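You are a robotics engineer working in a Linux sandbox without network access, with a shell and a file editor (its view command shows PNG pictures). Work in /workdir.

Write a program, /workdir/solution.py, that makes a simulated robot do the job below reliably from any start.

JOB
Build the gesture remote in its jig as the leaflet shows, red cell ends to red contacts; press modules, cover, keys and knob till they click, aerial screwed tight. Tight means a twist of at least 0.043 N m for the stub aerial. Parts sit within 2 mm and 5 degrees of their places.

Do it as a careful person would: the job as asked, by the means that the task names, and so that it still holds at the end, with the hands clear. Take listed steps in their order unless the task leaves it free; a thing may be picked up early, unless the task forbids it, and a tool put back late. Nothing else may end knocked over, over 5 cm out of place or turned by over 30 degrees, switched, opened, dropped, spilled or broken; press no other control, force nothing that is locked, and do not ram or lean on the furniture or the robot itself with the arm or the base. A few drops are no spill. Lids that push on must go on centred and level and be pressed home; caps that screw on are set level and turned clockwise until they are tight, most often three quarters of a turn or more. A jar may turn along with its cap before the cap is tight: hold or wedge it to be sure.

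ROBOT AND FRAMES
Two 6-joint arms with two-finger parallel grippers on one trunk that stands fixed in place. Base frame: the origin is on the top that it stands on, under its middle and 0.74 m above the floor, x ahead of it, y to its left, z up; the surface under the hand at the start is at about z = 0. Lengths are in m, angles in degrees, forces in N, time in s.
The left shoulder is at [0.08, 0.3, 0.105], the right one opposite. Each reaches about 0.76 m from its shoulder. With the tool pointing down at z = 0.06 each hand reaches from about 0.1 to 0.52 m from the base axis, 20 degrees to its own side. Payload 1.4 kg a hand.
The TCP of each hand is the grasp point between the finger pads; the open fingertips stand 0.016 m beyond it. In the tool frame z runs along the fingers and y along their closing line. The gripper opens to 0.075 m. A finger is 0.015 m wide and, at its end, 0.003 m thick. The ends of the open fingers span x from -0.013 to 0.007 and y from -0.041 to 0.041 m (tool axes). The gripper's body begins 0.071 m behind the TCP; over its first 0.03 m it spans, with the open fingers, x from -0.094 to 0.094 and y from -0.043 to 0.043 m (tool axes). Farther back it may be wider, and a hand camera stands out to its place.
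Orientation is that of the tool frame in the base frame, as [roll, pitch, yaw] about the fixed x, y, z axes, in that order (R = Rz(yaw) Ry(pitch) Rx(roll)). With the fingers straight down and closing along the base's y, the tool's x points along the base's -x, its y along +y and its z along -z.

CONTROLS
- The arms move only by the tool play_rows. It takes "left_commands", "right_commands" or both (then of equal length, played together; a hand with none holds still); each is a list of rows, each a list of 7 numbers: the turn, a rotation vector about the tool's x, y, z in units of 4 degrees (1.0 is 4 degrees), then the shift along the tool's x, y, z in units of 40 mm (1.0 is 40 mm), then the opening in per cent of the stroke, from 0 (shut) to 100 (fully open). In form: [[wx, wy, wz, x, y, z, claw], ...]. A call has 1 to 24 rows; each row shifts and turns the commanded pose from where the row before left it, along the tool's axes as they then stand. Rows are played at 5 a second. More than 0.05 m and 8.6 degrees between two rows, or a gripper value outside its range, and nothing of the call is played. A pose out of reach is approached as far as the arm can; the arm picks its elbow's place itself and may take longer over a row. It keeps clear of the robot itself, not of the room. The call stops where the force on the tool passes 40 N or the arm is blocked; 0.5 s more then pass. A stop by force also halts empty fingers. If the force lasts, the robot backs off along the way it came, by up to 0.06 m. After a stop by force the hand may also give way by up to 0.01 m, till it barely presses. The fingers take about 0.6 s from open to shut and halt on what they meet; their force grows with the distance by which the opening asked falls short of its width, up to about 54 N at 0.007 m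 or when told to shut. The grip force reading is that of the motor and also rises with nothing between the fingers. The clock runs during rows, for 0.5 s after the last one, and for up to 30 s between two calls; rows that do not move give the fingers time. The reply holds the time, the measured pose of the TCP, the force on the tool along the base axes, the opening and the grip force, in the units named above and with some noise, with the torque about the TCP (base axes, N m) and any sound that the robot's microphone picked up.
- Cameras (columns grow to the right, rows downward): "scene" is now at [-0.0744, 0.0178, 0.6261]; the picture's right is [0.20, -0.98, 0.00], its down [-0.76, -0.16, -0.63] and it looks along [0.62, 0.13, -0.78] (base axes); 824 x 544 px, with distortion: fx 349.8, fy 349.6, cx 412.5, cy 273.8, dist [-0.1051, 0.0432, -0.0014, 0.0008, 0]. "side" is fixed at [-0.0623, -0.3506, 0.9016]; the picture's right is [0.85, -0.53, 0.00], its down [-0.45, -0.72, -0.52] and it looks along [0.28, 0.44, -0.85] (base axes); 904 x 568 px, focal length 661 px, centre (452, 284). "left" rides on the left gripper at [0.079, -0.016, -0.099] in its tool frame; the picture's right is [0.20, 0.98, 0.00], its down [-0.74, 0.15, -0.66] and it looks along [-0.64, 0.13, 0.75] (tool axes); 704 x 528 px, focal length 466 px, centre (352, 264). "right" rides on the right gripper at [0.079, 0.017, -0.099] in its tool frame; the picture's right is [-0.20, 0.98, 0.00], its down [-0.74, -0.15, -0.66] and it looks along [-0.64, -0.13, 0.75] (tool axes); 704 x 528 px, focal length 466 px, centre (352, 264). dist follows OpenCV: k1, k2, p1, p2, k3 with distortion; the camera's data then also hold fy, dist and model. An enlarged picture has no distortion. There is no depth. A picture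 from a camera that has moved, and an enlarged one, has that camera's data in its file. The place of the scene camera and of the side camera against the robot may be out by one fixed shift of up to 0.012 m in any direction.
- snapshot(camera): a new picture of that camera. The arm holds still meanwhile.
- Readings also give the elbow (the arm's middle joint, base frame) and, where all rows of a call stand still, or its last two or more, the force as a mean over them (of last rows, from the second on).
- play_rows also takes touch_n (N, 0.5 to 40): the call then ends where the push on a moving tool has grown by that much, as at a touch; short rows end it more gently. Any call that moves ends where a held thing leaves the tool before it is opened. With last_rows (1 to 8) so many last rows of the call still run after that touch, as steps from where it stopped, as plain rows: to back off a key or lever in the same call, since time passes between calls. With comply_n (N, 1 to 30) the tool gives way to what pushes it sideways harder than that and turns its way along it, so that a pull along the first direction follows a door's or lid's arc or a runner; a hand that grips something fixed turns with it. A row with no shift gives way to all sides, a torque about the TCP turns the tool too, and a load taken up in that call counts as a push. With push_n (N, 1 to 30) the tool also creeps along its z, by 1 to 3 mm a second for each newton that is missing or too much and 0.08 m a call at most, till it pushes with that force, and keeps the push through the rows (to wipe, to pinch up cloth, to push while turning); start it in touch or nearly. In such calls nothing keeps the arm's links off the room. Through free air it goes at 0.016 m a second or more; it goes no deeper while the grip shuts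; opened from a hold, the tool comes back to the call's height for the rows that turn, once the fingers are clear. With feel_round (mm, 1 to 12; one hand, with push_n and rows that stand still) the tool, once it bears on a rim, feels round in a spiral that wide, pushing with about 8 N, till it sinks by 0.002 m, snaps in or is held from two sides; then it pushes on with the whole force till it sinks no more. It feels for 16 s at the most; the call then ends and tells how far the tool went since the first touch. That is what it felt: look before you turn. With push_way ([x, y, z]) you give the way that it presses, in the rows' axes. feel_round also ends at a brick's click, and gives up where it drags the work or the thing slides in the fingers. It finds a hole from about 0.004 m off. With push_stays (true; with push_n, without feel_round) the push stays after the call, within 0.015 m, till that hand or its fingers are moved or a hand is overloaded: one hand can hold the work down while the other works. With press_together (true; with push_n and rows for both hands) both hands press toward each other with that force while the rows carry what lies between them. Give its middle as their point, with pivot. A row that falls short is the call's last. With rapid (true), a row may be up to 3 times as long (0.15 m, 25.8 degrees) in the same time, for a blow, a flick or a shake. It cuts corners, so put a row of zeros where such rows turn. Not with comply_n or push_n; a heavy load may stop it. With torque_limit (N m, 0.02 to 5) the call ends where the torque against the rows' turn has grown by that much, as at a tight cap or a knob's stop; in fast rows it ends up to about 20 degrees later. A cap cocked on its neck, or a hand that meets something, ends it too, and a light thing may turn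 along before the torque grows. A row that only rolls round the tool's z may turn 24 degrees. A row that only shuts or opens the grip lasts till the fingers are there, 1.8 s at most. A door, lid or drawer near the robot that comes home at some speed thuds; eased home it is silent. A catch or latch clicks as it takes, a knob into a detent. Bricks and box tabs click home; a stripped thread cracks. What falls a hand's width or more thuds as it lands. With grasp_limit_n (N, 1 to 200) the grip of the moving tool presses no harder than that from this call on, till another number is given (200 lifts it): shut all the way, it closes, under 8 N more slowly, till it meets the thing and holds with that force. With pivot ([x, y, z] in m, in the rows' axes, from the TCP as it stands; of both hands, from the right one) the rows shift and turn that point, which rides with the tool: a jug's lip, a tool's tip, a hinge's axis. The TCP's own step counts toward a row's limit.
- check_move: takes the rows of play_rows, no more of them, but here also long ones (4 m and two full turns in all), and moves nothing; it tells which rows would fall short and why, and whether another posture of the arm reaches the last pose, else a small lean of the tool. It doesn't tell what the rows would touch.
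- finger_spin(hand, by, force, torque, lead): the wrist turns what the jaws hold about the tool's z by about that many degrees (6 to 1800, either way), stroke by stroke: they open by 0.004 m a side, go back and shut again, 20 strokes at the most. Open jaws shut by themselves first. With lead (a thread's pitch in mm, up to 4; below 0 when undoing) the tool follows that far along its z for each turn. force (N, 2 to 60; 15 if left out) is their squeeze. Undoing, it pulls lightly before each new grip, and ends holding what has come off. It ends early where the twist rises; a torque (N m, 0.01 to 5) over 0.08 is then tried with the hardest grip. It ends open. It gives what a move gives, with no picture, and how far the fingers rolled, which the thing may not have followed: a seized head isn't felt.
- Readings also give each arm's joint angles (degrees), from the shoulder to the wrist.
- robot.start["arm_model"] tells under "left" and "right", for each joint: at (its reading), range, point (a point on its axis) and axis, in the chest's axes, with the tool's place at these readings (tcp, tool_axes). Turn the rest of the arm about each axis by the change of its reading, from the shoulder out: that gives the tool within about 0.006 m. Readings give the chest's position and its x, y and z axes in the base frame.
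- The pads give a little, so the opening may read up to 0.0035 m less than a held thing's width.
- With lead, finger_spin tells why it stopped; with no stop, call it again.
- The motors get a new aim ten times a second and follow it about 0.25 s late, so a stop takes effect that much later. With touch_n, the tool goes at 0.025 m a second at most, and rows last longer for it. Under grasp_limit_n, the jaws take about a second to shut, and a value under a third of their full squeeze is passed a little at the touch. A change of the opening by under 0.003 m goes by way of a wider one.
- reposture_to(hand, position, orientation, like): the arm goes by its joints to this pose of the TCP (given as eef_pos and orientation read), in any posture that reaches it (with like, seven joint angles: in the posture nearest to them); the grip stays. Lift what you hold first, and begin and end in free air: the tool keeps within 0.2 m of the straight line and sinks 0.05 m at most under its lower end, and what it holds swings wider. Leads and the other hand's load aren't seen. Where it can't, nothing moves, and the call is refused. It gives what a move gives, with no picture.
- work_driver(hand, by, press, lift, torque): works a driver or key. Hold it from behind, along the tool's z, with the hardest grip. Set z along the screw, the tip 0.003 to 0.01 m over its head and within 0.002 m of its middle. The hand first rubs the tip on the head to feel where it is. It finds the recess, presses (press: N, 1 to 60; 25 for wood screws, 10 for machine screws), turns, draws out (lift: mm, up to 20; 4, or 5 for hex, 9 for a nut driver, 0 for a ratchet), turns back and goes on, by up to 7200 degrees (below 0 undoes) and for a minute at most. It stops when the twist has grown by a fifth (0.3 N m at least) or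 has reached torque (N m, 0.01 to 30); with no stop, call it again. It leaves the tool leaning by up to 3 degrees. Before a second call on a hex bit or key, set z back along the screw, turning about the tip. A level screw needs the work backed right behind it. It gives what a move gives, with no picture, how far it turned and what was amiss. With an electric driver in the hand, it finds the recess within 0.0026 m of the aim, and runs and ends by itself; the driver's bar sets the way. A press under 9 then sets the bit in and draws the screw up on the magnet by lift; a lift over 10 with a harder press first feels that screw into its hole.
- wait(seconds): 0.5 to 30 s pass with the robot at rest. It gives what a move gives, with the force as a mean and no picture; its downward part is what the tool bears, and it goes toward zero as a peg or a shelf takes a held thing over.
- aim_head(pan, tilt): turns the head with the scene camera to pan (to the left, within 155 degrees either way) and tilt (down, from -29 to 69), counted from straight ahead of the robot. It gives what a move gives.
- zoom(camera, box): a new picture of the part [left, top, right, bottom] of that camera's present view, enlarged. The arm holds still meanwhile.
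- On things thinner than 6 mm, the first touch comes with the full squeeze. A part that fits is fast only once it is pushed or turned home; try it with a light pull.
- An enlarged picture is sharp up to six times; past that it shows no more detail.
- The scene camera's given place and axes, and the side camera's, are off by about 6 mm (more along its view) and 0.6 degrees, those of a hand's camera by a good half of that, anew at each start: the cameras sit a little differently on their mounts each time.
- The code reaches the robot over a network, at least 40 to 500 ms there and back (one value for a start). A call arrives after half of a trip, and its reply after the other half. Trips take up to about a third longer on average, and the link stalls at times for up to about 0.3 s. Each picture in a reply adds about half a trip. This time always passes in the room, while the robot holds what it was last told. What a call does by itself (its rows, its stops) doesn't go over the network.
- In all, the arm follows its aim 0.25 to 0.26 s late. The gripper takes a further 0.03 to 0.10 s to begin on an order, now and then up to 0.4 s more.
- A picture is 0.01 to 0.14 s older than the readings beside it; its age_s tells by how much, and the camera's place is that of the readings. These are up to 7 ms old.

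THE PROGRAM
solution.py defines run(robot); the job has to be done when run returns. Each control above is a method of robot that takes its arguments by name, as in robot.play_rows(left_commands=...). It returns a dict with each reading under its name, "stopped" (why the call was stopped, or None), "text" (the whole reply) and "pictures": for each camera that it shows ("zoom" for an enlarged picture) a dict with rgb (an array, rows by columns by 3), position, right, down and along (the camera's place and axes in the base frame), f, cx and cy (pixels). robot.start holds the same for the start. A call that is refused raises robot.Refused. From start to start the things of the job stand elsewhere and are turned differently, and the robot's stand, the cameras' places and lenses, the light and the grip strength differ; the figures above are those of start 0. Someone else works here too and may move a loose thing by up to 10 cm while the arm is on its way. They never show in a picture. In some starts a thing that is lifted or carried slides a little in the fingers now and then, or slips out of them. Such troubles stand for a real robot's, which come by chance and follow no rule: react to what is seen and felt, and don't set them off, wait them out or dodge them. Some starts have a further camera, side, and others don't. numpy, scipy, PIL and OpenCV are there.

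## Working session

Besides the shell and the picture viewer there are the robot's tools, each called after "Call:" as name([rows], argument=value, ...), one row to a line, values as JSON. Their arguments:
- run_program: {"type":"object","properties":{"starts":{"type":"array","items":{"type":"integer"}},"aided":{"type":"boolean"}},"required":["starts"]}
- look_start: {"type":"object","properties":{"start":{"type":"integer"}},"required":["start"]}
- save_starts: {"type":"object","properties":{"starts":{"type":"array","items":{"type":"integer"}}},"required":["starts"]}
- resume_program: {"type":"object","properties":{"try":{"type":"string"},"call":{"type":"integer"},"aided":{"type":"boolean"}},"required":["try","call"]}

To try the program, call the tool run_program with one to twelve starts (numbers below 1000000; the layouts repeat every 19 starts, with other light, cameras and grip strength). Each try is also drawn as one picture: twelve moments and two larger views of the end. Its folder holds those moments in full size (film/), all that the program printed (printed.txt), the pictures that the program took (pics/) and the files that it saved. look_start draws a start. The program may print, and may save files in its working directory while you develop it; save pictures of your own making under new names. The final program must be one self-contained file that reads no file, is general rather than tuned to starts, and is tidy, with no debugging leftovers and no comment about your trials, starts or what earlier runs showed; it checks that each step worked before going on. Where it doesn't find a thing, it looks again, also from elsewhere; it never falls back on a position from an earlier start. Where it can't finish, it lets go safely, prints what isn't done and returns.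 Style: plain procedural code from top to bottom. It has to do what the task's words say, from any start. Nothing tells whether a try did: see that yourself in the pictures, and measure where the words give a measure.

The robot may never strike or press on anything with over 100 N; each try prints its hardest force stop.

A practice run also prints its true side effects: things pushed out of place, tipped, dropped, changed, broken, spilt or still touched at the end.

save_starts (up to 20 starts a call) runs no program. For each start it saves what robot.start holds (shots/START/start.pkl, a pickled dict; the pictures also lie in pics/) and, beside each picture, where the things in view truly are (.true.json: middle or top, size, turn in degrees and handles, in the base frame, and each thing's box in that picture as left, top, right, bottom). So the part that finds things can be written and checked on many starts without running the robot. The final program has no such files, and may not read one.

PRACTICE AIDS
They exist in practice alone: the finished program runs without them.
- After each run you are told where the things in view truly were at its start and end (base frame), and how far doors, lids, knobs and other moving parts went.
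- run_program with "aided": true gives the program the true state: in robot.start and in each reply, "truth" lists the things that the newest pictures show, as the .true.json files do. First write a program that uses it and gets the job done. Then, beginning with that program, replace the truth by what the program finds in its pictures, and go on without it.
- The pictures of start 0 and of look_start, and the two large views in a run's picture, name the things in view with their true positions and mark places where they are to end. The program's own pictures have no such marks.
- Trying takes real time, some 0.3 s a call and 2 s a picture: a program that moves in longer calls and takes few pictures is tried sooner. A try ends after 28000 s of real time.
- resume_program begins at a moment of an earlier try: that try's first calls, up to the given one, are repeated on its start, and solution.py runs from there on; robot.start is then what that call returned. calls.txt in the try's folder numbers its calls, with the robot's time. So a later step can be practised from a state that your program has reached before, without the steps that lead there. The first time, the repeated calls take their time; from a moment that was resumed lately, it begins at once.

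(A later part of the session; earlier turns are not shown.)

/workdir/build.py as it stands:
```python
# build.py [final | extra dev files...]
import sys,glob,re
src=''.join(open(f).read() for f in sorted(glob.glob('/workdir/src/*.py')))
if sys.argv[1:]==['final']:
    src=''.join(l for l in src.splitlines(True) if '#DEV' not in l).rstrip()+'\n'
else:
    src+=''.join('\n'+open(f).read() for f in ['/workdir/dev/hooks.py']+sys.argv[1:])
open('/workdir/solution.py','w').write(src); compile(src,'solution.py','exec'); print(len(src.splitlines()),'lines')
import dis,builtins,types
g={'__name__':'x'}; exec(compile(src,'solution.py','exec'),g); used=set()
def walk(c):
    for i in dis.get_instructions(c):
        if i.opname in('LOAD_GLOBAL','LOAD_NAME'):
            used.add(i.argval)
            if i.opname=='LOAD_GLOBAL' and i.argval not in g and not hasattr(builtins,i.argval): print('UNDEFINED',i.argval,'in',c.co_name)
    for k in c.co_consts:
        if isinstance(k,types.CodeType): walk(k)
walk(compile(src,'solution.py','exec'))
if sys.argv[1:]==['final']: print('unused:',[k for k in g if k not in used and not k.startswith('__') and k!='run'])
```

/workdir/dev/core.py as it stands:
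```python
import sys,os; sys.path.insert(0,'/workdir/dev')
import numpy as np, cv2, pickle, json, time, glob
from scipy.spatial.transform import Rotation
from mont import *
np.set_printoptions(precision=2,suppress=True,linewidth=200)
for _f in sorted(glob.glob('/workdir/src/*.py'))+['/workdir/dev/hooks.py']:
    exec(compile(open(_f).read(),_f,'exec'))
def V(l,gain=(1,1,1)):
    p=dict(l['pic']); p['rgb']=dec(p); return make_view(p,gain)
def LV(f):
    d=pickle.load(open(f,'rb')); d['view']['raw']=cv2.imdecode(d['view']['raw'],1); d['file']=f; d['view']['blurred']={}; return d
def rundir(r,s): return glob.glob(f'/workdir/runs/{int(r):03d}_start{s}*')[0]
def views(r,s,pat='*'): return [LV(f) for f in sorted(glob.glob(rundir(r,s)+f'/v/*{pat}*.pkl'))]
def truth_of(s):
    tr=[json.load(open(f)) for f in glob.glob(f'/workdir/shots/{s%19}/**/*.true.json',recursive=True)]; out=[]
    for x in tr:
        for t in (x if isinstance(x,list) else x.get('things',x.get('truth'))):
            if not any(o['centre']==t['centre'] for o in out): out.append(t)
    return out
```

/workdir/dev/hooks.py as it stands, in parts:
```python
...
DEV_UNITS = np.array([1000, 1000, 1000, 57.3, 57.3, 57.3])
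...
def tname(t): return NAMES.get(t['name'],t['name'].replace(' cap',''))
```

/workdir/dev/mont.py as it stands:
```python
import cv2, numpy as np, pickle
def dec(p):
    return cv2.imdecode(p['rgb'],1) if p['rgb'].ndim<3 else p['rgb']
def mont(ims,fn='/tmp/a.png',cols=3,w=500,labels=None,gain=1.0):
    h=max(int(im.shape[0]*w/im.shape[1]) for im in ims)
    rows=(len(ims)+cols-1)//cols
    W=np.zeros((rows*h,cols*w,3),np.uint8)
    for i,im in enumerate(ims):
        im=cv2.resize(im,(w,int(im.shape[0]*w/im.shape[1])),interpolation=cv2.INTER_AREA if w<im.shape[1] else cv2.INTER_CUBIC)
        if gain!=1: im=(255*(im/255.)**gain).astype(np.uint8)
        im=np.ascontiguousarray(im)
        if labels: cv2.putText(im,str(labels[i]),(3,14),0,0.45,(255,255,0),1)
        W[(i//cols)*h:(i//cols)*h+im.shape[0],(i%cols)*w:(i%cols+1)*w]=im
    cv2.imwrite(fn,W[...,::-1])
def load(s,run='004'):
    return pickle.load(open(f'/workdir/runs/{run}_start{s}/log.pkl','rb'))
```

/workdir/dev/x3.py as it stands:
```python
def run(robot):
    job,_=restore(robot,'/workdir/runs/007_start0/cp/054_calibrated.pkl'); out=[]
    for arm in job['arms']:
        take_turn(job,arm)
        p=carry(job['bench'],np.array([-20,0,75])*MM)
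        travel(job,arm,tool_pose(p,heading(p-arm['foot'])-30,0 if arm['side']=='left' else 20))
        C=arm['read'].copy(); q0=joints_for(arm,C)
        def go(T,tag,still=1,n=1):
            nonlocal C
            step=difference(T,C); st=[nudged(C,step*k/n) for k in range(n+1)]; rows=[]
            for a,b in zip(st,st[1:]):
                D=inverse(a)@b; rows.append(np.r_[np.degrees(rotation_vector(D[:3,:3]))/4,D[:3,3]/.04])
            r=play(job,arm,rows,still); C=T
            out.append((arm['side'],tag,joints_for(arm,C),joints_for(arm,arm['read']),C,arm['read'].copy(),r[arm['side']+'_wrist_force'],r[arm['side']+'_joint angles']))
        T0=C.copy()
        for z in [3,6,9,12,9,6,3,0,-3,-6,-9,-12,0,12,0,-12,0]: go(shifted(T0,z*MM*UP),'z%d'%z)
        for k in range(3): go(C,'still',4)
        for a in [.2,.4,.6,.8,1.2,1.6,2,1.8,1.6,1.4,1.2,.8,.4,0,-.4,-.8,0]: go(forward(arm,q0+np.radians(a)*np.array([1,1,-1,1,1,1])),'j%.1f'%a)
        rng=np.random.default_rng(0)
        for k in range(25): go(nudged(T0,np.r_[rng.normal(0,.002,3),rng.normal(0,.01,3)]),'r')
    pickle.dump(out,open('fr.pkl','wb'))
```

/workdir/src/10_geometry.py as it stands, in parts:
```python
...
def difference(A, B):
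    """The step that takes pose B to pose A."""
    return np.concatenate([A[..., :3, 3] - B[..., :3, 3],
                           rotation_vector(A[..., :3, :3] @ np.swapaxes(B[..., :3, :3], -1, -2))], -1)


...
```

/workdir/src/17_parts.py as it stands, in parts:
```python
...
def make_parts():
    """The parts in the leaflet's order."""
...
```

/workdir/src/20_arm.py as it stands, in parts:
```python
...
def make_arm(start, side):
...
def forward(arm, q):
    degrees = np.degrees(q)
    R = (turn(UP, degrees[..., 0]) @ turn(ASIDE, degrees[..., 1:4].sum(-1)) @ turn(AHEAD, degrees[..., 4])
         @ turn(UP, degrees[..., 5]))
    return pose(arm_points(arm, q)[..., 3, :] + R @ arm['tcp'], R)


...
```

View /tmp/a.png

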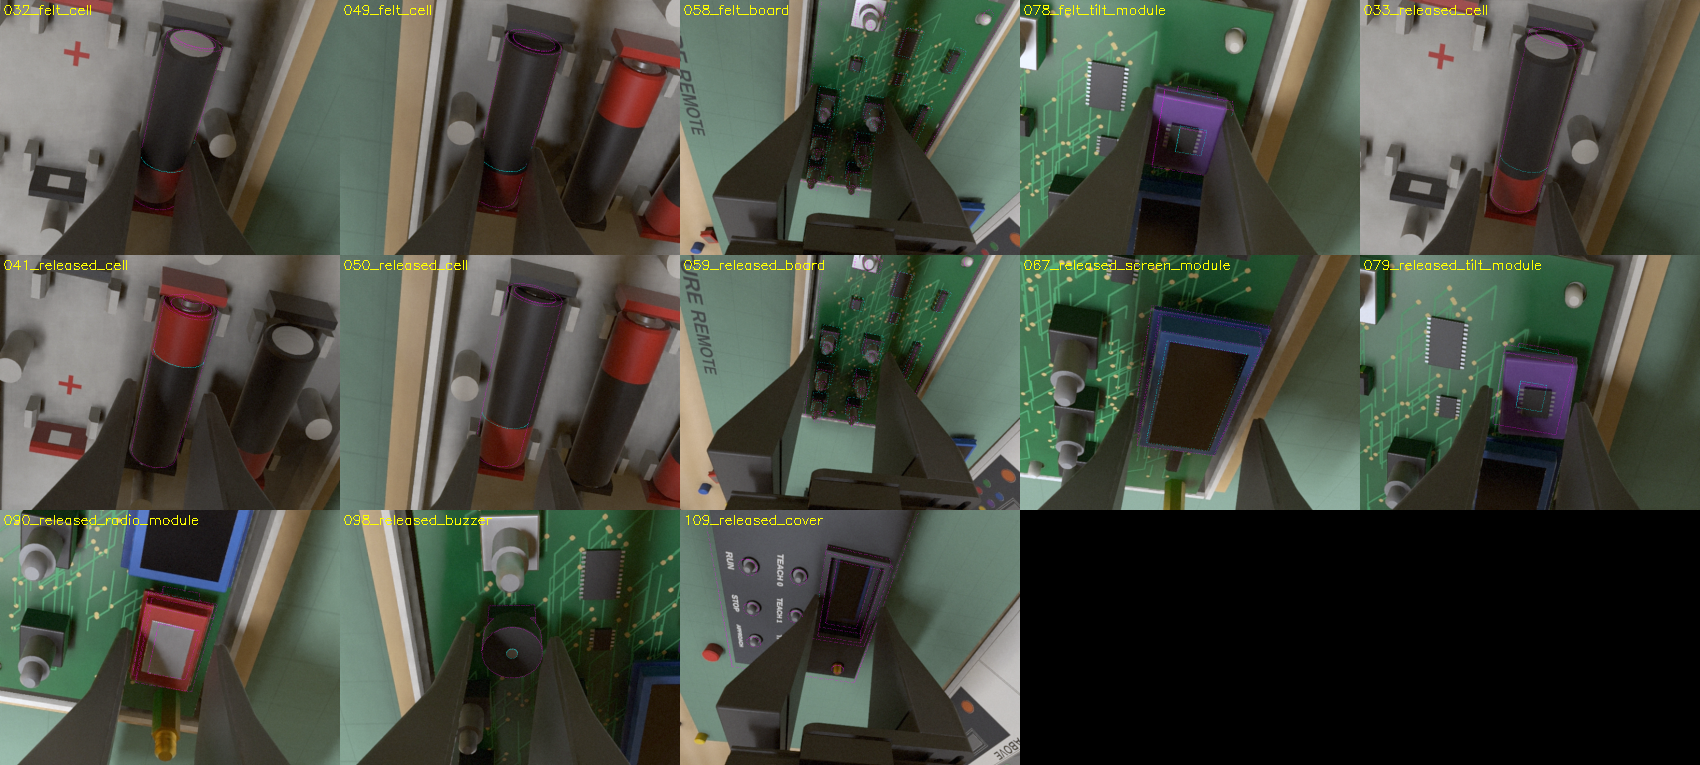

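```bash
cd /workdir; sed -i 's/np.array(\[-20,0,75\])/np.array([-20 if arm["side"]=="left" else 150,0,85])/; s/^    pickle.dump(out/        pickle.dump(out/' dev/x3.py; python build.py dev/x3.py
```

```text
1940 lines
```

Call:
resume_program(try="007_start0", call=54)

```text
start 0: the program ran to its end; ended at 276 s after 136 calls; force stops 0; side effects: none; picture: runs/010_start0/film.png
truly, at the start (base frame, m): red-tipped cell middle [0.148, 0.19, 0.007], turned 166.0 degrees; red-tipped cell middle [0.273, 0.256, 0.025], turned 97.0 degrees; red-tipped cell middle [0.213, 0.564, 0.007], turned -173.0 degrees; main board middle [0.44, 0.375, 0.043], turned -90.0 degrees; tilt module middle [0.229, -0.246, 0.006], turned -22.0 degrees; screen module middle [0.483, 0.044, 0.025], turned 98.0 degrees; radio module middle [0.19, -0.113, 0.007], turned 111.0 degrees; buzzer middle [0.348, 0.417, 0.025], turned 110.0 degrees; remote cover middle [0.403, -0.147, 0.036], turned 0.0 degrees; blue key cap middle [0.161, -0.164, 0.006], turned -3.0 degrees; purple key cap middle [0.213, 0.234, 0.024], turned -155.0 degrees; yellow key cap middle [0.211, -0.159, 0.024], turned 48.0 degrees; green key cap middle [0.145, 0.004, 0.006], turned -137.0 degrees; red key cap middle [0.262, 0.047, 0.024], turned -23.0 degrees; white key cap middle [0.156, 0.121, 0.006], turned 164.0 degrees; speed knob middle [0.171, 0.235, 0.008], turned 62.0 degrees
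truly, at the end (base frame, m): red-tipped cell middle [0.148, 0.19, 0.007], turned 166.0 degrees; red-tipped cell middle [0.273, 0.256, 0.025], turned 97.0 degrees; red-tipped cell middle [0.213, 0.564, 0.007], turned -173.0 degrees; main board middle [0.44, 0.375, 0.043], turned -90.0 degrees; tilt module middle [0.229, -0.246, 0.006], turned -22.0 degrees; screen module middle [0.483, 0.044, 0.025], turned 98.0 degrees; radio module middle [0.19, -0.113, 0.007], turned 111.0 degrees; buzzer middle [0.348, 0.417, 0.025], turned 110.0 degrees; remote cover middle [0.403, -0.147, 0.036], turned 0.0 degrees; blue key cap middle [0.161, -0.164, 0.006], turned -3.0 degrees; purple key cap middle [0.213, 0.234, 0.024], turned -155.0 degrees; yellow key cap middle [0.211, -0.159, 0.024], turned 48.0 degrees; green key cap middle [0.145, 0.004, 0.006], turned -137.0 degrees; red key cap middle [0.262, 0.047, 0.024], turned -23.0 degrees; white key cap middle [0.156, 0.121, 0.006], turned 164.0 degrees; speed knob middle [0.171, 0.235, 0.008], turned 62.0 degrees
```

```bash
cd /workdir; python - <<'E'
import sys; sys.path.insert(0,'dev')
from core import *
o=pickle.load(open(rundir(10,0)+'/fr.pkl','rb'))
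for s,tag,qc,qm,C,M,F,ja in o[:46]:
    print(s[0],'%6s'%tag,np.degrees(qc-o[0][2]),'lag',np.degrees(qm-qc),np.round(difference(M,C)[:3]*1000,1))
E
```

```text
l     z3 [0. 0. 0. 0. 0. 0.] lag [ 0.02  0.05  0.46 -0.6   0.04  0.11] [ 0.5 -0.2 -2.4]
l     z6 [ 0.   -0.02 -0.65  0.68  0.    0.  ] lag [-0.09  0.1   0.34 -0.8  -0.06  0.01] [ 1.6 -1.1 -2.3]
l     z9 [ 0.   -0.04 -1.32  1.35  0.    0.  ] lag [-0.1   0.13  0.27 -0.71  0.03 -0.  ] [ 1.4 -1.4 -2.1]
l    z12 [ 0.   -0.04 -1.99  2.03  0.    0.  ] lag [-0.04  0.13  0.35 -0.79  0.04  0.05] [ 1.6 -1.1 -2.5]
l     z9 [ 0.   -0.04 -1.32  1.35  0.    0.  ] lag [-0.09  0.13  0.1  -0.23  0.    0.01] [ 0.3 -0.7 -1.2]
l     z6 [ 0.   -0.02 -0.65  0.68  0.    0.  ] lag [-0.14  0.07  0.17 -0.15 -0.04  0.06] [-0.3 -0.5 -1.1]
l     z3 [0. 0. 0. 0. 0. 0.] lag [-0.16  0.07  0.03 -0.23 -0.05  0.04] [ 0.5 -1.  -0.6]
l     z0 [ 0.    0.03  0.64 -0.67  0.    0.  ] lag [-0.16  0.07  0.09 -0.3  -0.05  0.04] [ 0.5 -1.  -0.9]
l    z-3 [ 0.    0.07  1.28 -1.34  0.    0.  ] lag [-0.08 -0.01 -0.01 -0.19 -0.    0.12] [ 0.7 -0.7  0. ]
l    z-6 [ 0.    0.11  1.9  -2.01  0.    0.  ] lag [-0.16  0.05  0.01 -0.19 -0.05  0.03] [ 0.4 -1.  -0.4]
l    z-9 [ 0.    0.17  2.51 -2.68  0.    0.  ] lag [-0.13  0.05 -0.07 -0.2  -0.01  0.07] [ 0.8 -1.1 -0.1]
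l   z-12 [ 0.    0.23  3.12 -3.35  0.    0.  ] lag [-0.1  -0.08  0.21 -0.25 -0.05  0.09] [ 0.  -0.4 -0.5]
l     z0 [ 0.    0.03  0.64 -0.67  0.    0.  ] lag [-0.13  0.04  0.57 -1.05 -0.01  0.07] [ 1.5 -1.4 -3. ]
l    z12 [ 0.   -0.04 -1.99  2.03  0.    0.  ] lag [-0.13  0.06  0.56 -1.07 -0.01  0.07] [ 1.7 -1.5 -3.1]
l     z0 [ 0.    0.03  0.64 -0.67  0.    0.  ] lag [-0.12  0.09  0.09 -0.17  0.    0.08] [ 0.1 -0.7 -0.9]
l   z-12 [ 0.    0.23  3.12 -3.35  0.    0.  ] lag [-0.07 -0.13  0.25 -0.34 -0.    0.13] [ 0.2 -0.4 -0.5]
l     z0 [ 0.    0.03  0.64 -0.67  0.    0.  ] lag [-0.03  0.07  0.63 -1.27 -0.06  0.16] [ 2.4 -1.  -3.5]
l  still [ 0.    0.03  0.64 -0.67  0.    0.  ] lag [-0.04  0.03  0.47 -0.94 -0.01  0.15] [ 1.7 -0.9 -2.5]
l  still [ 0.    0.03  0.64 -0.67  0.    0.  ] lag [-0.07 -0.07  0.56 -1.07 -0.06  0.12] [ 1.8 -1.  -2.4]
l  still [ 0.    0.03  0.64 -0.67  0.    0.  ] lag [-0.07 -0.07  0.54 -1.04 -0.06  0.12] [ 1.8 -1.  -2.3]
l   j0.2 [ 0.2   0.23  0.44 -0.47  0.2   0.2 ] lag [-0.26 -0.25  0.71 -1.24 -0.26 -0.07] [ 1.6 -1.6 -2.1]
l   j0.4 [ 0.4   0.43  0.24 -0.27  0.4   0.4 ] lag [-0.27 -0.04  0.45 -1.01 -0.4   0.13] [ 2.  -1.2 -2. ]
l   j0.6 [ 0.6   0.63  0.04 -0.07  0.6   0.6 ] lag [-0.37 -0.25  0.63 -1.19 -0.6  -0.07] [ 1.9 -1.3 -1.7]
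l   j0.8 [ 0.8   0.83 -0.16  0.13  0.8   0.8 ] lag [-0.23 -0.32  0.56 -1.11 -0.74 -0.03] [ 2.4 -0.2 -1. ]
l   j1.2 [ 1.2   1.23 -0.56  0.53  1.2   1.2 ] lag [-0.24 -0.27  0.54 -1.12 -0.77  0.07] [ 2.6 -0.1 -1.2]
l   j1.6 [ 1.6   1.63 -0.96  0.93  1.6   1.6 ] lag [-0.3  -0.18  0.48 -1.09 -0.94  0.02] [ 2.7 -0.  -1.5]
l   j2.0 [ 2.    2.03 -1.36  1.33  2.    2.  ] lag [-0.3  -0.02  0.35 -1.02 -0.8  -0.17] [ 2.7 -0.6 -1.8]
l   j1.8 [ 1.8   1.83 -1.16  1.13  1.8   1.8 ] lag [-0.11  0.2   0.05 -0.64 -0.65  0.03] [ 2.8  0.2 -1.6]
l   j1.6 [ 1.6   1.63 -0.96  0.93  1.6   1.6 ] lag [-0.08  0.32 -0.03 -0.53 -0.54  0.25] [ 2.7  0.2 -1.9]
l   j1.4 [ 1.4   1.43 -0.76  0.73  1.4   1.4 ] lag [ 0.08  0.48 -0.12 -0.35 -0.25  0.52] [ 2.6  0.5 -2.3]
l   j1.2 [ 1.2   1.23 -0.56  0.53  1.2   1.2 ] lag [-0.11  0.46 -0.02 -0.2  -0.18  0.52] [ 1.1 -0.2 -2.4]
l   j0.8 [ 0.8   0.83 -0.16  0.13  0.8   0.8 ] lag [ 0.    0.59 -0.13 -0.08 -0.09  0.93] [ 1.5  0.3 -2.6]
l   j0.4 [ 0.4   0.43  0.24 -0.27  0.4   0.4 ] lag [-0.06  0.57 -0.06 -0.15 -0.06  0.85] [ 1.2 -0.1 -2.8]
l   j0.0 [-0.    0.03  0.64 -0.67 -0.   -0.  ] lag [-0.01  0.73 -0.28 -0.07  0.07  0.79] [ 1.7 -0.5 -2.8]
l  j-0.4 [-0.4  -0.37  1.04 -1.07 -0.4  -0.4 ] lag [ 0.05  0.59 -0.15 -0.15  0.14  0.84] [ 1.6 -0.3 -2.6]
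l  j-0.8 [-0.8  -0.77  1.44 -1.47 -0.8  -0.8 ] lag [ 0.03  0.4   0.11 -0.13  0.12  1.02] [ 0.5  0.3 -2.6]
l   j0.0 [-0.    0.03  0.64 -0.67 -0.   -0.  ] lag [-0.14 -0.09  0.3  -0.8  -0.59  0.34] [ 2.5  0.1 -1. ]
l      r [-0.09 -0.14  0.55 -0.67 -0.19 -0.29] lag [-0.04  0.04  0.38 -0.85 -0.36  0.65] [ 2.4  0.3 -2.1]
l      r [ 0.7  -0.2   1.15 -1.56  0.52  0.67] lag [-0.35  0.1   0.09 -0.27 -1.07 -0.23] [ 1.1  0.6 -0.8]
l      r [-0.3  -1.28  2.83 -2.02  0.24 -0.12] lag [-0.03  0.23  0.1  -0.2  -0.73  0.48] [ 1.5  1.8 -1.5]
l      r [-0.03  0.    0.78 -0.8  -0.87 -0.21] lag [-0.14 -0.14  0.46 -1.13  0.05  0.52] [ 2.4 -1.8 -1.7]
l      r [ 0.34 -0.04  0.99 -1.41  0.37  0.21] lag [-0.24 -0.09  0.29 -0.61 -0.83  0.18] [ 1.8  0.5 -0.8]
l      r [-0.29 -0.09  0.92 -0.6  -0.23 -0.49] lag [-0.02 -0.06  0.39 -1.11 -0.27  0.77] [ 3.4 -0.3 -1.8]
l      r [-0.56 -0.45  0.93 -0.79 -1.11 -1.4 ] lag [ 0.09  0.23  0.32 -0.89  0.19  1.02] [ 2.6 -0.5 -3. ]
l      r [ 0.78  1.11 -0.83  0.38  0.51 -0.35] lag [-0.18  0.13  0.01 -0.72 -0.78  0.05] [ 3.3 -0.1 -1. ]
l      r [ 0.97  0.24  0.13 -0.65  0.64  0.59] lag [-0.06  0.23  0.34 -0.45 -0.54  0.03] [ 0.9  1.  -2.6]
```

```bash
cd /workdir; cat > dev/t19.py <<'E'
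from core import *
from scipy.optimize import least_squares
o=pickle.load(open(rundir(10,0)+'/fr.pkl','rb'))
for side in ('left','right'):
    d=[x for x in o if x[0]==side]; qc=np.degrees([x[2] for x in d]); qm=np.degrees([x[3] for x in d]); ja=np.array([x[7] for x in d])[:,[0,1,3,4,5,6]]
    print(side,'ik-vs-ja sd',(qm-ja*np.sign([np.corrcoef(qm[:,j],ja[:,j])[0,1] for j in range(6)])).std(0), qm[0])
    P=[]; pred=qm.copy()
    for j in range(6):
        def f(p): return np.clip(qm[:-1,j],qc[1:,j]+p[1]-p[0],qc[1:,j]+p[1]+p[0])-qm[1:,j]
        r=min((least_squares(f,[d0,np.mean(qm[:,j]-qc[:,j])]) for d0 in (.05,.2,.4)),key=lambda r:r.cost); P.append((r.x[0],r.fun.std(),(qm-qc)[:,j].std())); pred[1:,j]+=r.fun
    print(np.array(P).T)
    arm=make_arm(pickle.load(open('shots/0/start.pkl','rb')),side)
    e=difference(forward(arm,np.radians(pred)),forward(arm,np.radians(qm)))*DEV_UNITS; print('model sd',e[1:].std(0),'rand only',e[37:].std(0))
    e=difference(np.array([x[4] for x in d]),np.array([x[5] for x in d]))*DEV_UNITS; print('plain sd',e.std(0))
    if side=='right':
        for x,a in zip(d[:37],ja): print('%6s'%x[1],np.degrees(x[3]-x[2]),np.round(difference(x[5],x[4])[:3]*1000,1),x[6])
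E
python dev/t19.py
```

```text
left ik-vs-ja sd [0.04 0.05 0.07 0.05 0.04 0.05] [-25.57  17.14  89.35  72.37   2.07  24.73]
[[0.09 0.27 0.19 0.41 0.4  0.48]
 [0.07 0.12 0.16 0.14 0.09 0.08]
 [0.1  0.24 0.24 0.39 0.34 0.38]]
model sd [0.41 0.33 0.41 0.09 0.11 0.09] rand only [0.34 0.37 0.43 0.11 0.12 0.11]
plain sd [0.94 0.81 0.86 0.31 0.4  0.32]
right ik-vs-ja sd [0.04 0.06 0.07 0.07 0.04 0.04] [47.99 24.73 77.47 57.2   7.74 26.18]
[[0.05 0.37 0.22 0.51 0.43 0.44]
 [0.06 0.13 0.27 0.21 0.08 0.09]
 [0.08 0.34 0.35 0.51 0.33 0.35]]
model sd [0.45 0.47 0.89 0.11 0.11 0.1 ] rand only [0.42 0.55 0.54 0.13 0.13 0.11]
plain sd [0.92 1.02 1.43 0.44 0.32 0.4 ]
    z3 [-0.04 -0.07  0.3  -0.79  0.01  0.06] [ 1.6  1.4 -0.4] [-4.0, -5.0, -2.5]
    z6 [-0.06  0.    0.06 -0.77 -0.05  0.01] [2.2 2.  0.3] [-4.3, -5.4, -2.4]
    z9 [-0.06  0.13 -0.08 -0.62 -0.    0.03] [2.3 1.9 0. ] [-4.1, -5.5, -2.5]
   z12 [-0.02  0.08 -0.06 -0.67  0.06  0.05] [2.3 2.1 0.3] [-3.6, -4.6, -2.2]
    z9 [ 0.03  0.11 -0.16 -0.02  0.09  0.11] [0.5 0.6 0.1] [0.8, 0.4, 1.3]
    z6 [-0.03  0.16 -0.32  0.17  0.02  0.07] [0.6 0.3 0.4] [0.5, -0.1, 2.0]
    z3 [-0.06  0.18 -0.3   0.23  0.    0.15] [0.5 0.  0.1] [1.0, 1.8, 2.2]
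    z0 [ 0.02  0.18 -0.26  0.1   0.04  0.11] [0.4 0.6 0. ] [0.5, -0.2, 0.9]
   z-3 [ 0.01  0.19 -0.37  0.19  0.04  0.1 ] [0.5 0.6 0.4] [0.5, 0.9, 1.3]
   z-6 [-0.03  0.33 -0.63  0.33  0.06  0.16] [1.1 0.8 0.7] [1.1, 1.4, 2.0]
   z-9 [ 0.07  0.26 -0.45  0.34  0.1   0.18] [0.1 0.6 0.2] [0.9, 1.4, 1.5]
  z-12 [-0.02  0.17 -0.3   0.15  0.06  0.18] [0.6 0.4 0.2] [0.5, 0.9, 2.3]
    z0 [ 0.01  0.18  0.39 -0.99  0.07  0.12] [ 1.8  1.9 -2.5] [-1.9, -2.2, -2.6]
   z12 [-0.02  0.12  0.21 -0.89  0.01  0.07] [ 2.1  2.1 -1.2] [-2.2, -3.3, -2.2]
    z0 [-0.05  0.22 -0.21  0.14  0.1   0.17] [ 0.6 -0.1 -0.6] [1.5, 3.0, 2.9]
  z-12 [-0.09  0.13 -0.08  0.1   0.08  0.12] [ 0.6 -0.6 -0.6] [2.1, 2.2, 1.2]
    z0 [ 0.03  0.27  0.1  -0.79  0.08  0.14] [ 1.9  2.3 -1.8] [-2.0, -2.3, -3.0]
 still [ 0.03  0.19  0.22 -0.83  0.08  0.14] [ 1.7  2.  -1.8] [-1.0, -2.0, -1.9]
 still [ 0.03  0.19  0.17 -0.78  0.08  0.14] [ 1.7  2.  -1.6] [-1.2, -2.3, -1.3]
 still [ 0.03  0.22  0.1  -0.75  0.08  0.14] [ 1.8  2.1 -1.5] [-0.8, -2.8, -2.0]
  j0.2 [-0.02  0.01  0.36 -0.97 -0.07  0.09] [ 1.6  2.  -1.2] [-2.9, -3.6, -2.1]
  j0.4 [-0.02  0.31 -0.29 -0.36 -0.01  0.05] [ 1.9  2.  -0.4] [-4.6, -6.0, -2.2]
  j0.6 [-0.07  0.18 -0.24 -0.41 -0.07  0.01] [2.  1.8 0.3] [-3.8, -5.1, -1.9]
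  j0.8 [-0.3   0.08 -0.04 -0.62 -0.33 -0.21] [2.8 1.1 0.1] [-3.1, -3.6, -1.2]
  j1.2 [-0.08  0.11 -0.04 -0.82 -0.04 -0.28] [2.8 2.2 0.1] [-3.8, -5.4, -2.6]
  j1.6 [-0.02  0.29 -0.39 -0.29  0.19  0.25] [2.3 1.8 0.1] [-3.3, -6.1, -3.2]
  j2.0 [-0.13 -0.05 -0.05 -0.64 -0.12  0.13] [2.3 1.9 1.1] [-1.2, -1.6, 1.4]
  j1.8 [-0.07  0.22 -0.26 -0.42  0.03  0.31] [2.2 2.  0. ] [-2.8, -3.5, -2.1]
  j1.6 [-0.01  0.33 -0.37 -0.22  0.21  0.46] [ 2.   1.7 -0.3] [0.6, 0.8, 0.3]
  j1.4 [-0.07  0.55 -0.64  0.02  0.39  0.61] [ 2.8  1.3 -0.6] [2.2, 3.3, 1.9]
  j1.2 [ 0.09  0.66 -0.65  0.12  0.61  0.87] [ 2.   1.5 -1.4] [2.3, 4.3, 0.7]
  j0.8 [ 0.05  1.08 -0.92  0.67  0.68  0.91] [ 1.6  0.3 -3.4] [3.8, 5.8, 0.8]
  j0.4 [-0.08  0.96 -0.74  0.52  0.56  0.73] [ 2.1 -0.3 -3.3] [5.2, 5.2, 1.6]
  j0.0 [ 0.11  1.06 -0.79  0.6   0.9   0.89] [ 1.6 -0.  -3.9] [3.9, 6.8, 1.1]
 j-0.4 [ 0.07  1.17 -0.91  0.71  0.87  0.92] [ 1.8 -0.1 -4.1] [0.6, 1.8, -1.8]
 j-0.8 [ 0.02  1.03 -0.96  0.84  0.8   0.93] [ 1.7 -0.5 -2.9] [1.5, 3.6, 0.0]
  j0.0 [-0.09  0.27 -0.05 -0.06  0.12  0.22] [ 1.  -0.2 -1.6] [1.8, 1.5, 0.7]
```

```bash
cd /workdir; cat dev/fitpar.py; python - <<'E'
import sys; sys.path.insert(0,'dev')
from core import *
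seen={}
for s in range(19):
    for t in truth_of(s): seen.setdefault(tname(t),set()).add(tuple(t['size']))
for p in make_parts(): print(p['name'],(p['shape']['high']-p['shape']['low'])*1000,seen.get(p['name']))
E
./lg 7 0 400 ' look ' | cut -c1-80;  ./lg 7 8 400 ' look ' | cut -c1-80
```

```text
from t18 import *
def fitpar(fn,p0,data,steps=(0.6,0.3),weights=lambda v,T,sh:weights_from(spread([5,5,2.5 if v['in front'] else .4],[1,1,3]),T[:3,:3]@sh['middle'])):
    """data: list of (view,T,others)"""
    def score(p):
        sh=make_shape(fn(*p)); out=[]
        for v,T,o in data:
            size=v['f']/np.linalg.norm(T[:3,3]-v['T'][:3,3])*MM
            out.append(fit_edges([v],sh,T,o,T,weights(v,T,sh),[int(np.clip(r*size,2,24)) for r in (1.3,.7,.45)],250)[1])
        return np.mean(out)
    p=np.array(p0,float); best=score(p); print('start',best)
    for st in steps:
        for _ in range(2):
            for i in range(len(p)):
                for sg in (1,-1):
                    moved=False
                    while True:
                        q=p.copy(); q[i]+=sg*st; s=score(q)
                        if s>best+1e-4: p,best,moved=q,s,True
                        else: break
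                    if moved: break
        print(p,best)
    return p
cell [49.6  13.74 13.74] {(0.05, 0.014, 0.014)}
cell [49.6  13.74 13.74] {(0.05, 0.014, 0.014)}
cell [49.6  13.74 13.74] {(0.05, 0.014, 0.014)}
board [152.  88.  29.] {(0.152, 0.088, 0.03)}
screen module [50.  28.  13.8] {(0.05, 0.028, 0.014)}
tilt module [22.  18.  12.9] {(0.022, 0.018, 0.012)}
radio module [26.  18.  13.5] {(0.026, 0.018, 0.013)}
buzzer [15.93 15.93 14.45] {(0.016, 0.016, 0.014)}
cover [168. 104.  36.] {(0.168, 0.104, 0.036)}
blue key [15.96 15.96 12.35] {(0.016, 0.016, 0.012)}
purple key [15.96 15.96 12.35] {(0.016, 0.016, 0.012)}
yellow key [15.96 15.96 12.35] {(0.016, 0.016, 0.012)}
green key [15.96 15.96 12.35] {(0.016, 0.016, 0.012)}
red key [15.96 15.96 12.35] {(0.016, 0.016, 0.012)}
white key [15.96 15.96 12.35] {(0.016, 0.016, 0.012)}
knob [23.94 23.94 16.25] {(0.024, 0.024, 0.016)}
aerial [12.94 12.94 81.  ] None
  125   27 look cell (0.61 0.67) [-3.7 -0.6 1.4] 0.45 0.65
  151   29 look cell (0.62 0.75) [0.2 0.6 -2.5] 0.75 18.04
  162   30 look cell (0.71 0.72) [-0.9 0.5 1.6] 0.97 19.50
  216   31 look cell (0.66 0.81) [-2.5 0.7 3.6] 0.65 2.86
  256   33 look cell (0.61 0.70) [1.3 -0.6 0.9] 7.04 20.23
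  314   35 look board (0.49 0.69) [-2.3 -0.9 2.8] 0.59 28.14
  352   36 look screen module (0.72 0.81) [1.5 -2.3 0.9] 0.65 18.55
  395   37 look tilt module (0.62 0.89) [-4.2 -4.5 -1.1] 1.81 -3.22
  414   39 look tilt module (0.61 0.94) [3.9 0.5 -1.5] 1.13 15.89
  434   39 look tilt module (0.57 0.93) [-0.5 -0.2 -1.2] 1.77 16.69
  487   41 look radio module (0.57 0.47) [-2.2 -3.5 0.2] 0.16 0.05
  512   42 look radio module (0.65 0.75) [1.4 0.7 -0.1] 1.09 18.15
  518   43 look radio module (0.52 0.52) [-0.4 -1.9 -1.5] 0.73 16.58
  552   44 look buzzer (0.73 0.72) [-0.2 1.2 -0.4] 0.91 17.38
  599   46 look cover (0.84 0.82) [-1.9 -3.5 3.3] 0.71 16.92
  618   47 look cover (0.82 0.81) [1.9 2.4 -2.8] 0.44 17.12
  637   47 look cover (0.76 0.78) [-0.1 -0.9 -0.7] 0.48 17.23
  126   28 look cell (0.55 0.56) [7.2 -2.9 -9.3] 0.38 18.68
  175   30 look cell (0.58 0.59) [-1.3 0.5 2.4] 0.73 20.33
  245   32 look cell (0.63 0.64) [-0.3 1.7 0.8] 0.08 1.03
  306   33 look board (0.50 0.67) [-1.6 -0.9 2.0] 0.54 27.67
  361   34 look screen module (0.71 0.52) [1.1 -0.4 -1.8] 0.22 16.02
  439   36 look tilt module (0.48 0.79) [1.7 -3.3 -1.5] 0.19 16.51
  484   37 look radio module (0.62 0.60) [-0.9 -1.5 1.1] 1.03 0.01
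  539   39 look buzzer (0.83 0.51) [-1.5 0.9 -0.4] 0.50 17.49
  592   40 look cover (0.81 0.75) [-1.4 -0.1 2.2] 10.67 -2.15
```

```bash
cd /workdir; W=330 ./lg 7 8 400 'over|lowered|push|felt|truth|ERR|sound|aim|in hand|locate' | grep -v checkpoint | sed "s/'push_way': '[^']*'//" | cut -c1-150 | awk '$1>300' 
```

```text
  306   33 locate left 0.61 [1.1 -1.3 0.0 0.2 0.1 0.2]
  322   33 locate left 0.67 [-1.4 -0.0 -0.5 0.0 -1.3 -0.2]
  322   33 in hand board 0.44 [1.5 -0.0 0.6 0.4 -0.2 -0.3] w 40.60
  322   33 aim [-1.5 0.4 7.6 -0.2 -0.7 0.1]
  326   34 locate left 0.59 [0.1 1.1 -1.1 0.4 -0.4 -0.0]
  326   34 in hand board 0.44 [-0.0 -0.0 0.0 0.1 -0.0 0.0] w 40.60
  326   34 aim [0.6 0.4 -2.0 0.2 -0.6 0.3]
  332   34 over [0.2 -0.6 10.6 -0.1 0.1 -0.1]
  334   34 lowered [0.1 -0.1 6.3 -0.2 -0.5 -0.2]
  334   34    truth board [10.3 -0.5 8.6] yaw -90.00 tilt 1 z [26.0 58.0]
  337   34   reply left 10 {'push_n': 6, }   F [1.7 -2.2 5.2] w 40.6
  337   34 pushed [-0.3 0.7 2.7 -0.2 -0.7 -0.3]
  337   34    truth board [9.3 -0.5 5.6] yaw -90.00 tilt 1 z [22.0 57.0]
  340   34   reply left 8 {'push_n': 8, , 'feel_round': 3} stopped in row 8 (left hand): it sank and bears again, or is held from two sides; the comma
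  340   34 felt [-0.8 0.9 -2.6 -0.1 -0.8 -0.3]
  340   34    truth board [9.3 0.5 0.6] yaw -90.00 tilt 0 z [19.0 49.0]
  346   34    truth board [9.3 0.5 0.6] yaw -90.00 tilt 0 z [19.0 49.0]
  361   34 locate right 0.72 [0.5 0.2 -1.6 0.1 -0.2 0.1]
  374   35 locate right 0.50 [-1.5 0.8 -0.8 -0.1 0.2 0.3]
  374   35 in hand screen module 0.36 [0.6 0.2 -1.2 -0.1 -0.1 0.1] w 49.20
  374   35 aim [-2.5 1.9 10.4 0.3 -0.2 0.4]
  378   35 locate right 0.46 [0.7 -0.6 1.2 0.1 -0.0 -0.1]
  378   35 in hand screen module 0.36 [-0.0 0.0 0.7 -0.3 -2.9 -0.2] w 49.20
  378   35 aim [0.6 -0.3 -0.7 0.3 -2.9 0.2]
  382   35 locate right 0.47 [0.1 0.6 -0.2 -0.1 -0.2 -0.0]
  382   35 in hand screen module 0.33 [-0.1 -0.0 0.1 0.0 -0.5 0.0] w 49.20
  382   35 aim [0.9 0.3 -0.1 -0.1 -0.5 -0.3]
  388   35 over [-0.1 -0.1 10.4 0.1 0.2 0.2]
  389   35 lowered [-2.3 -1.3 7.2 0.1 0.5 0.1]
  389   35    truth screen module [7.3 -1.1 7.6] yaw 90.00 tilt 0 z [27.0 42.0]
  392   35   reply right 10 {'push_n': 18, }   F [-0.9 -0.7 19.3] w 49.2
  392   35 pushed [-3.7 -2.1 3.5 0.7 0.1 0.2]
  392   35    truth screen module [6.3 -2.1 5.6] yaw 90.00 tilt 1 z [26.0 40.0]
  410   35   reply right 8 {'push_n': 18, , 'feel_round': 3}  {'the right tool went since the first touch': [0.0002, 0.0005, 0.0003]} F [-5.3 -4.0 9.2
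  410   35 felt [-3.7 -0.8 4.7 0.0 1.2 0.6]
  410   35    truth screen module [7.3 -1.1 5.6] yaw 90.00 tilt 1 z [26.0 41.0]
  415   35    truth screen module [0.3 0.9 1.6] yaw 92.00 tilt 39 z [15.0 44.0]
  439   36 locate left 0.00 [-0.0 -0.0 0.0 -0.0 -0.0 -0.0]
  453   36 locate left 0.46 [-0.2 0.3 -0.1 0.0 -0.4 0.2]
  453   36 in hand tilt module 0.25 [3.3 -0.1 -3.9 -0.2 1.0 -1.0] w 17.30
  453   36 aim [-0.7 7.2 7.0 0.7 -0.5 1.1]
  457   36 locate left 0.46 [0.3 0.4 0.9 -0.1 -0.1 0.1]
  457   36 in hand tilt module 0.25 [-0.0 0.1 -0.0 -0.5 -0.4 0.2] w 17.30
  457   36 aim [0.0 0.5 0.9 -0.6 -0.8 -0.3]
  463   36 over [-0.9 0.8 9.3 0.1 0.3 -0.2]
  465   36 lowered [-2.5 1.6 6.3 0.1 0.2 0.1]
  465   36    truth tilt module [6.8 2.9 6.0] yaw -91.00 tilt 1 z [26.0 39.0]
  468   36   reply left 10 {'push_n': 18, }  {'heard': 'snap'} F [0.4 0.8 7.6] w 17.3
  468   36 pushed [-1.6 -0.5 -0.6 -0.6 -0.4 -0.1]
  468   37    truth tilt module [7.8 0.9 0.0] yaw -91.00 tilt 1 z [20.0 33.0]
  472   37    truth tilt module [7.8 0.9 0.0] yaw -91.00 tilt 0 z [20.0 33.0]
  484   37 locate right 0.92 [1.3 0.7 -0.1 0.1 -0.2 0.2]
  504   37 locate right 0.47 [1.2 0.3 -0.3 -0.2 0.5 -0.3]
  504   37 in hand radio module 0.35 [0.7 0.3 -1.1 -0.5 0.9 -0.2] w 17.30
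  504   37 aim [2.8 0.6 8.7 -1.0 0.9 -0.0]
  509   38 locate right 0.49 [-0.6 0.2 -0.6 0.0 0.1 0.2]
  509   38 in hand radio module 0.37 [0.0 0.1 -0.2 -0.3 -0.4 0.0] w 17.30
  509   38 aim [0.2 -0.3 -0.7 0.4 0.2 0.4]
  514   38 over [-0.9 -1.2 9.4 -0.2 0.1 0.2]
  516   38 lowered [-1.2 -1.9 3.5 -0.2 0.2 0.2]
  516   38    truth radio module [9.8 -0.1 4.7] yaw -90.00 tilt 2 z [25.0 39.0]
  519   38   reply right 10 {'push_n': 18, }  {'heard': 'snap'} F [0.6 1.0 19.9] w 17.3
  519   38 pushed [-1.2 -1.6 -3.4 0.1 -0.3 -0.0]
  519   38    truth radio module [9.8 -0.1 -0.3] yaw -90.00 tilt 1 z [20.0 33.0]
  524   38    truth radio module [10.8 -0.1 -0.3] yaw -91.00 tilt 0 z [21.0 34.0]
  539   38 locate left 0.85 [-0.0 -2.0 -1.3 -0.1 0.2 -0.4]
  558   39 locate left 0.41 [0.1 0.7 -0.0 -0.2 -0.7 0.2]
  558   39 in hand buzzer 0.58 [0.9 -0.2 -0.6 0.3 -0.1 1.3] w 15.80
  558   39 aim [1.7 1.4 7.9 -0.1 -0.3 -1.2]
  562   39 locate left 0.41 [-1.0 -0.7 0.1 0.1 -0.2 -0.3]
  562   39 in hand buzzer 0.52 [-0.0 -0.1 -0.0 0.2 -0.1 0.4] w 15.80
  562   39 aim [-0.7 -0.6 0.2 0.2 -0.3 -1.1]
  568   39 over [-0.3 0.9 10.1 0.1 0.2 0.1]
  570   39 lowered [-0.6 1.8 5.4 0.2 0.1 0.1]
  570   39    truth buzzer [8.9 2.3 6.3] yaw -90.00 tilt 0 z [26.0 41.0]
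  573   39   reply left 10 {'push_n': 18, }   F [0.4 -1.2 19.2] w 14.9
  573   39 pushed [2.5 6.8 -4.0 1.6 -1.5 0.1]
  573   39    truth buzzer [12.9 7.3 2.3] yaw -105.00 tilt 31 z [19.0 41.0]
  578   40    truth buzzer [13.9 9.3 2.3] yaw -114.00 tilt 54 z [19.0 41.0]
  578   40 plan cover right 1.89 True tilt 13.25 460.29 49.81
  592   40 locate right 0.87 [0.0 0.3 -0.1 0.0 -0.1 -0.2]
  592   40 look cover (0.81 0.75) [-1.4 -0.1 2.2] 10.67 -2.15
  592   40 plan cover right 1.12 True tilt 13.88 1.75 1.17
  612   40 locate right 0.82 [-0.0 -0.1 -0.3 -0.1 0.0 -0.0]
  612   40 in hand cover 0.64 [-1.3 0.1 0.5 0.1 0.0 0.0] w 35.50
  612   40 aim [1.6 1.6 9.9 0.1 -0.4 0.1]
  617   41 locate right 0.77 [-0.0 -0.1 -0.2 -0.1 0.0 -0.0]
  617   41 in hand cover 0.64 [-0.0 -0.0 0.0 -0.0 -0.0 -0.0] w 35.50
  617   41 aim [1.3 -0.2 -1.7 -0.2 0.0 -0.0]
  622   41 over [-1.3 -0.9 36.3 -0.1 0.0 0.0]
  625   41 lowered [0.5 2.0 2.5 0.0 -0.2 0.1]
  625   41    truth cover [11.3 1.5 3.5] yaw -90.00 tilt 0 z [21.0 57.0]
  628   41   reply right 10 {'push_n': 18, }   F [3.0 -1.0 17.1] w 35.5
  628   41 pushed [-0.9 2.2 -4.4 1.0 -0.3 0.1]
  628   41    truth cover [10.3 1.5 -0.5] yaw -90.00 tilt 1 z [16.0 55.0]
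  633   41    truth cover [10.3 2.5 -0.5] yaw -90.00 tilt 2 z [15.0 55.0]
```

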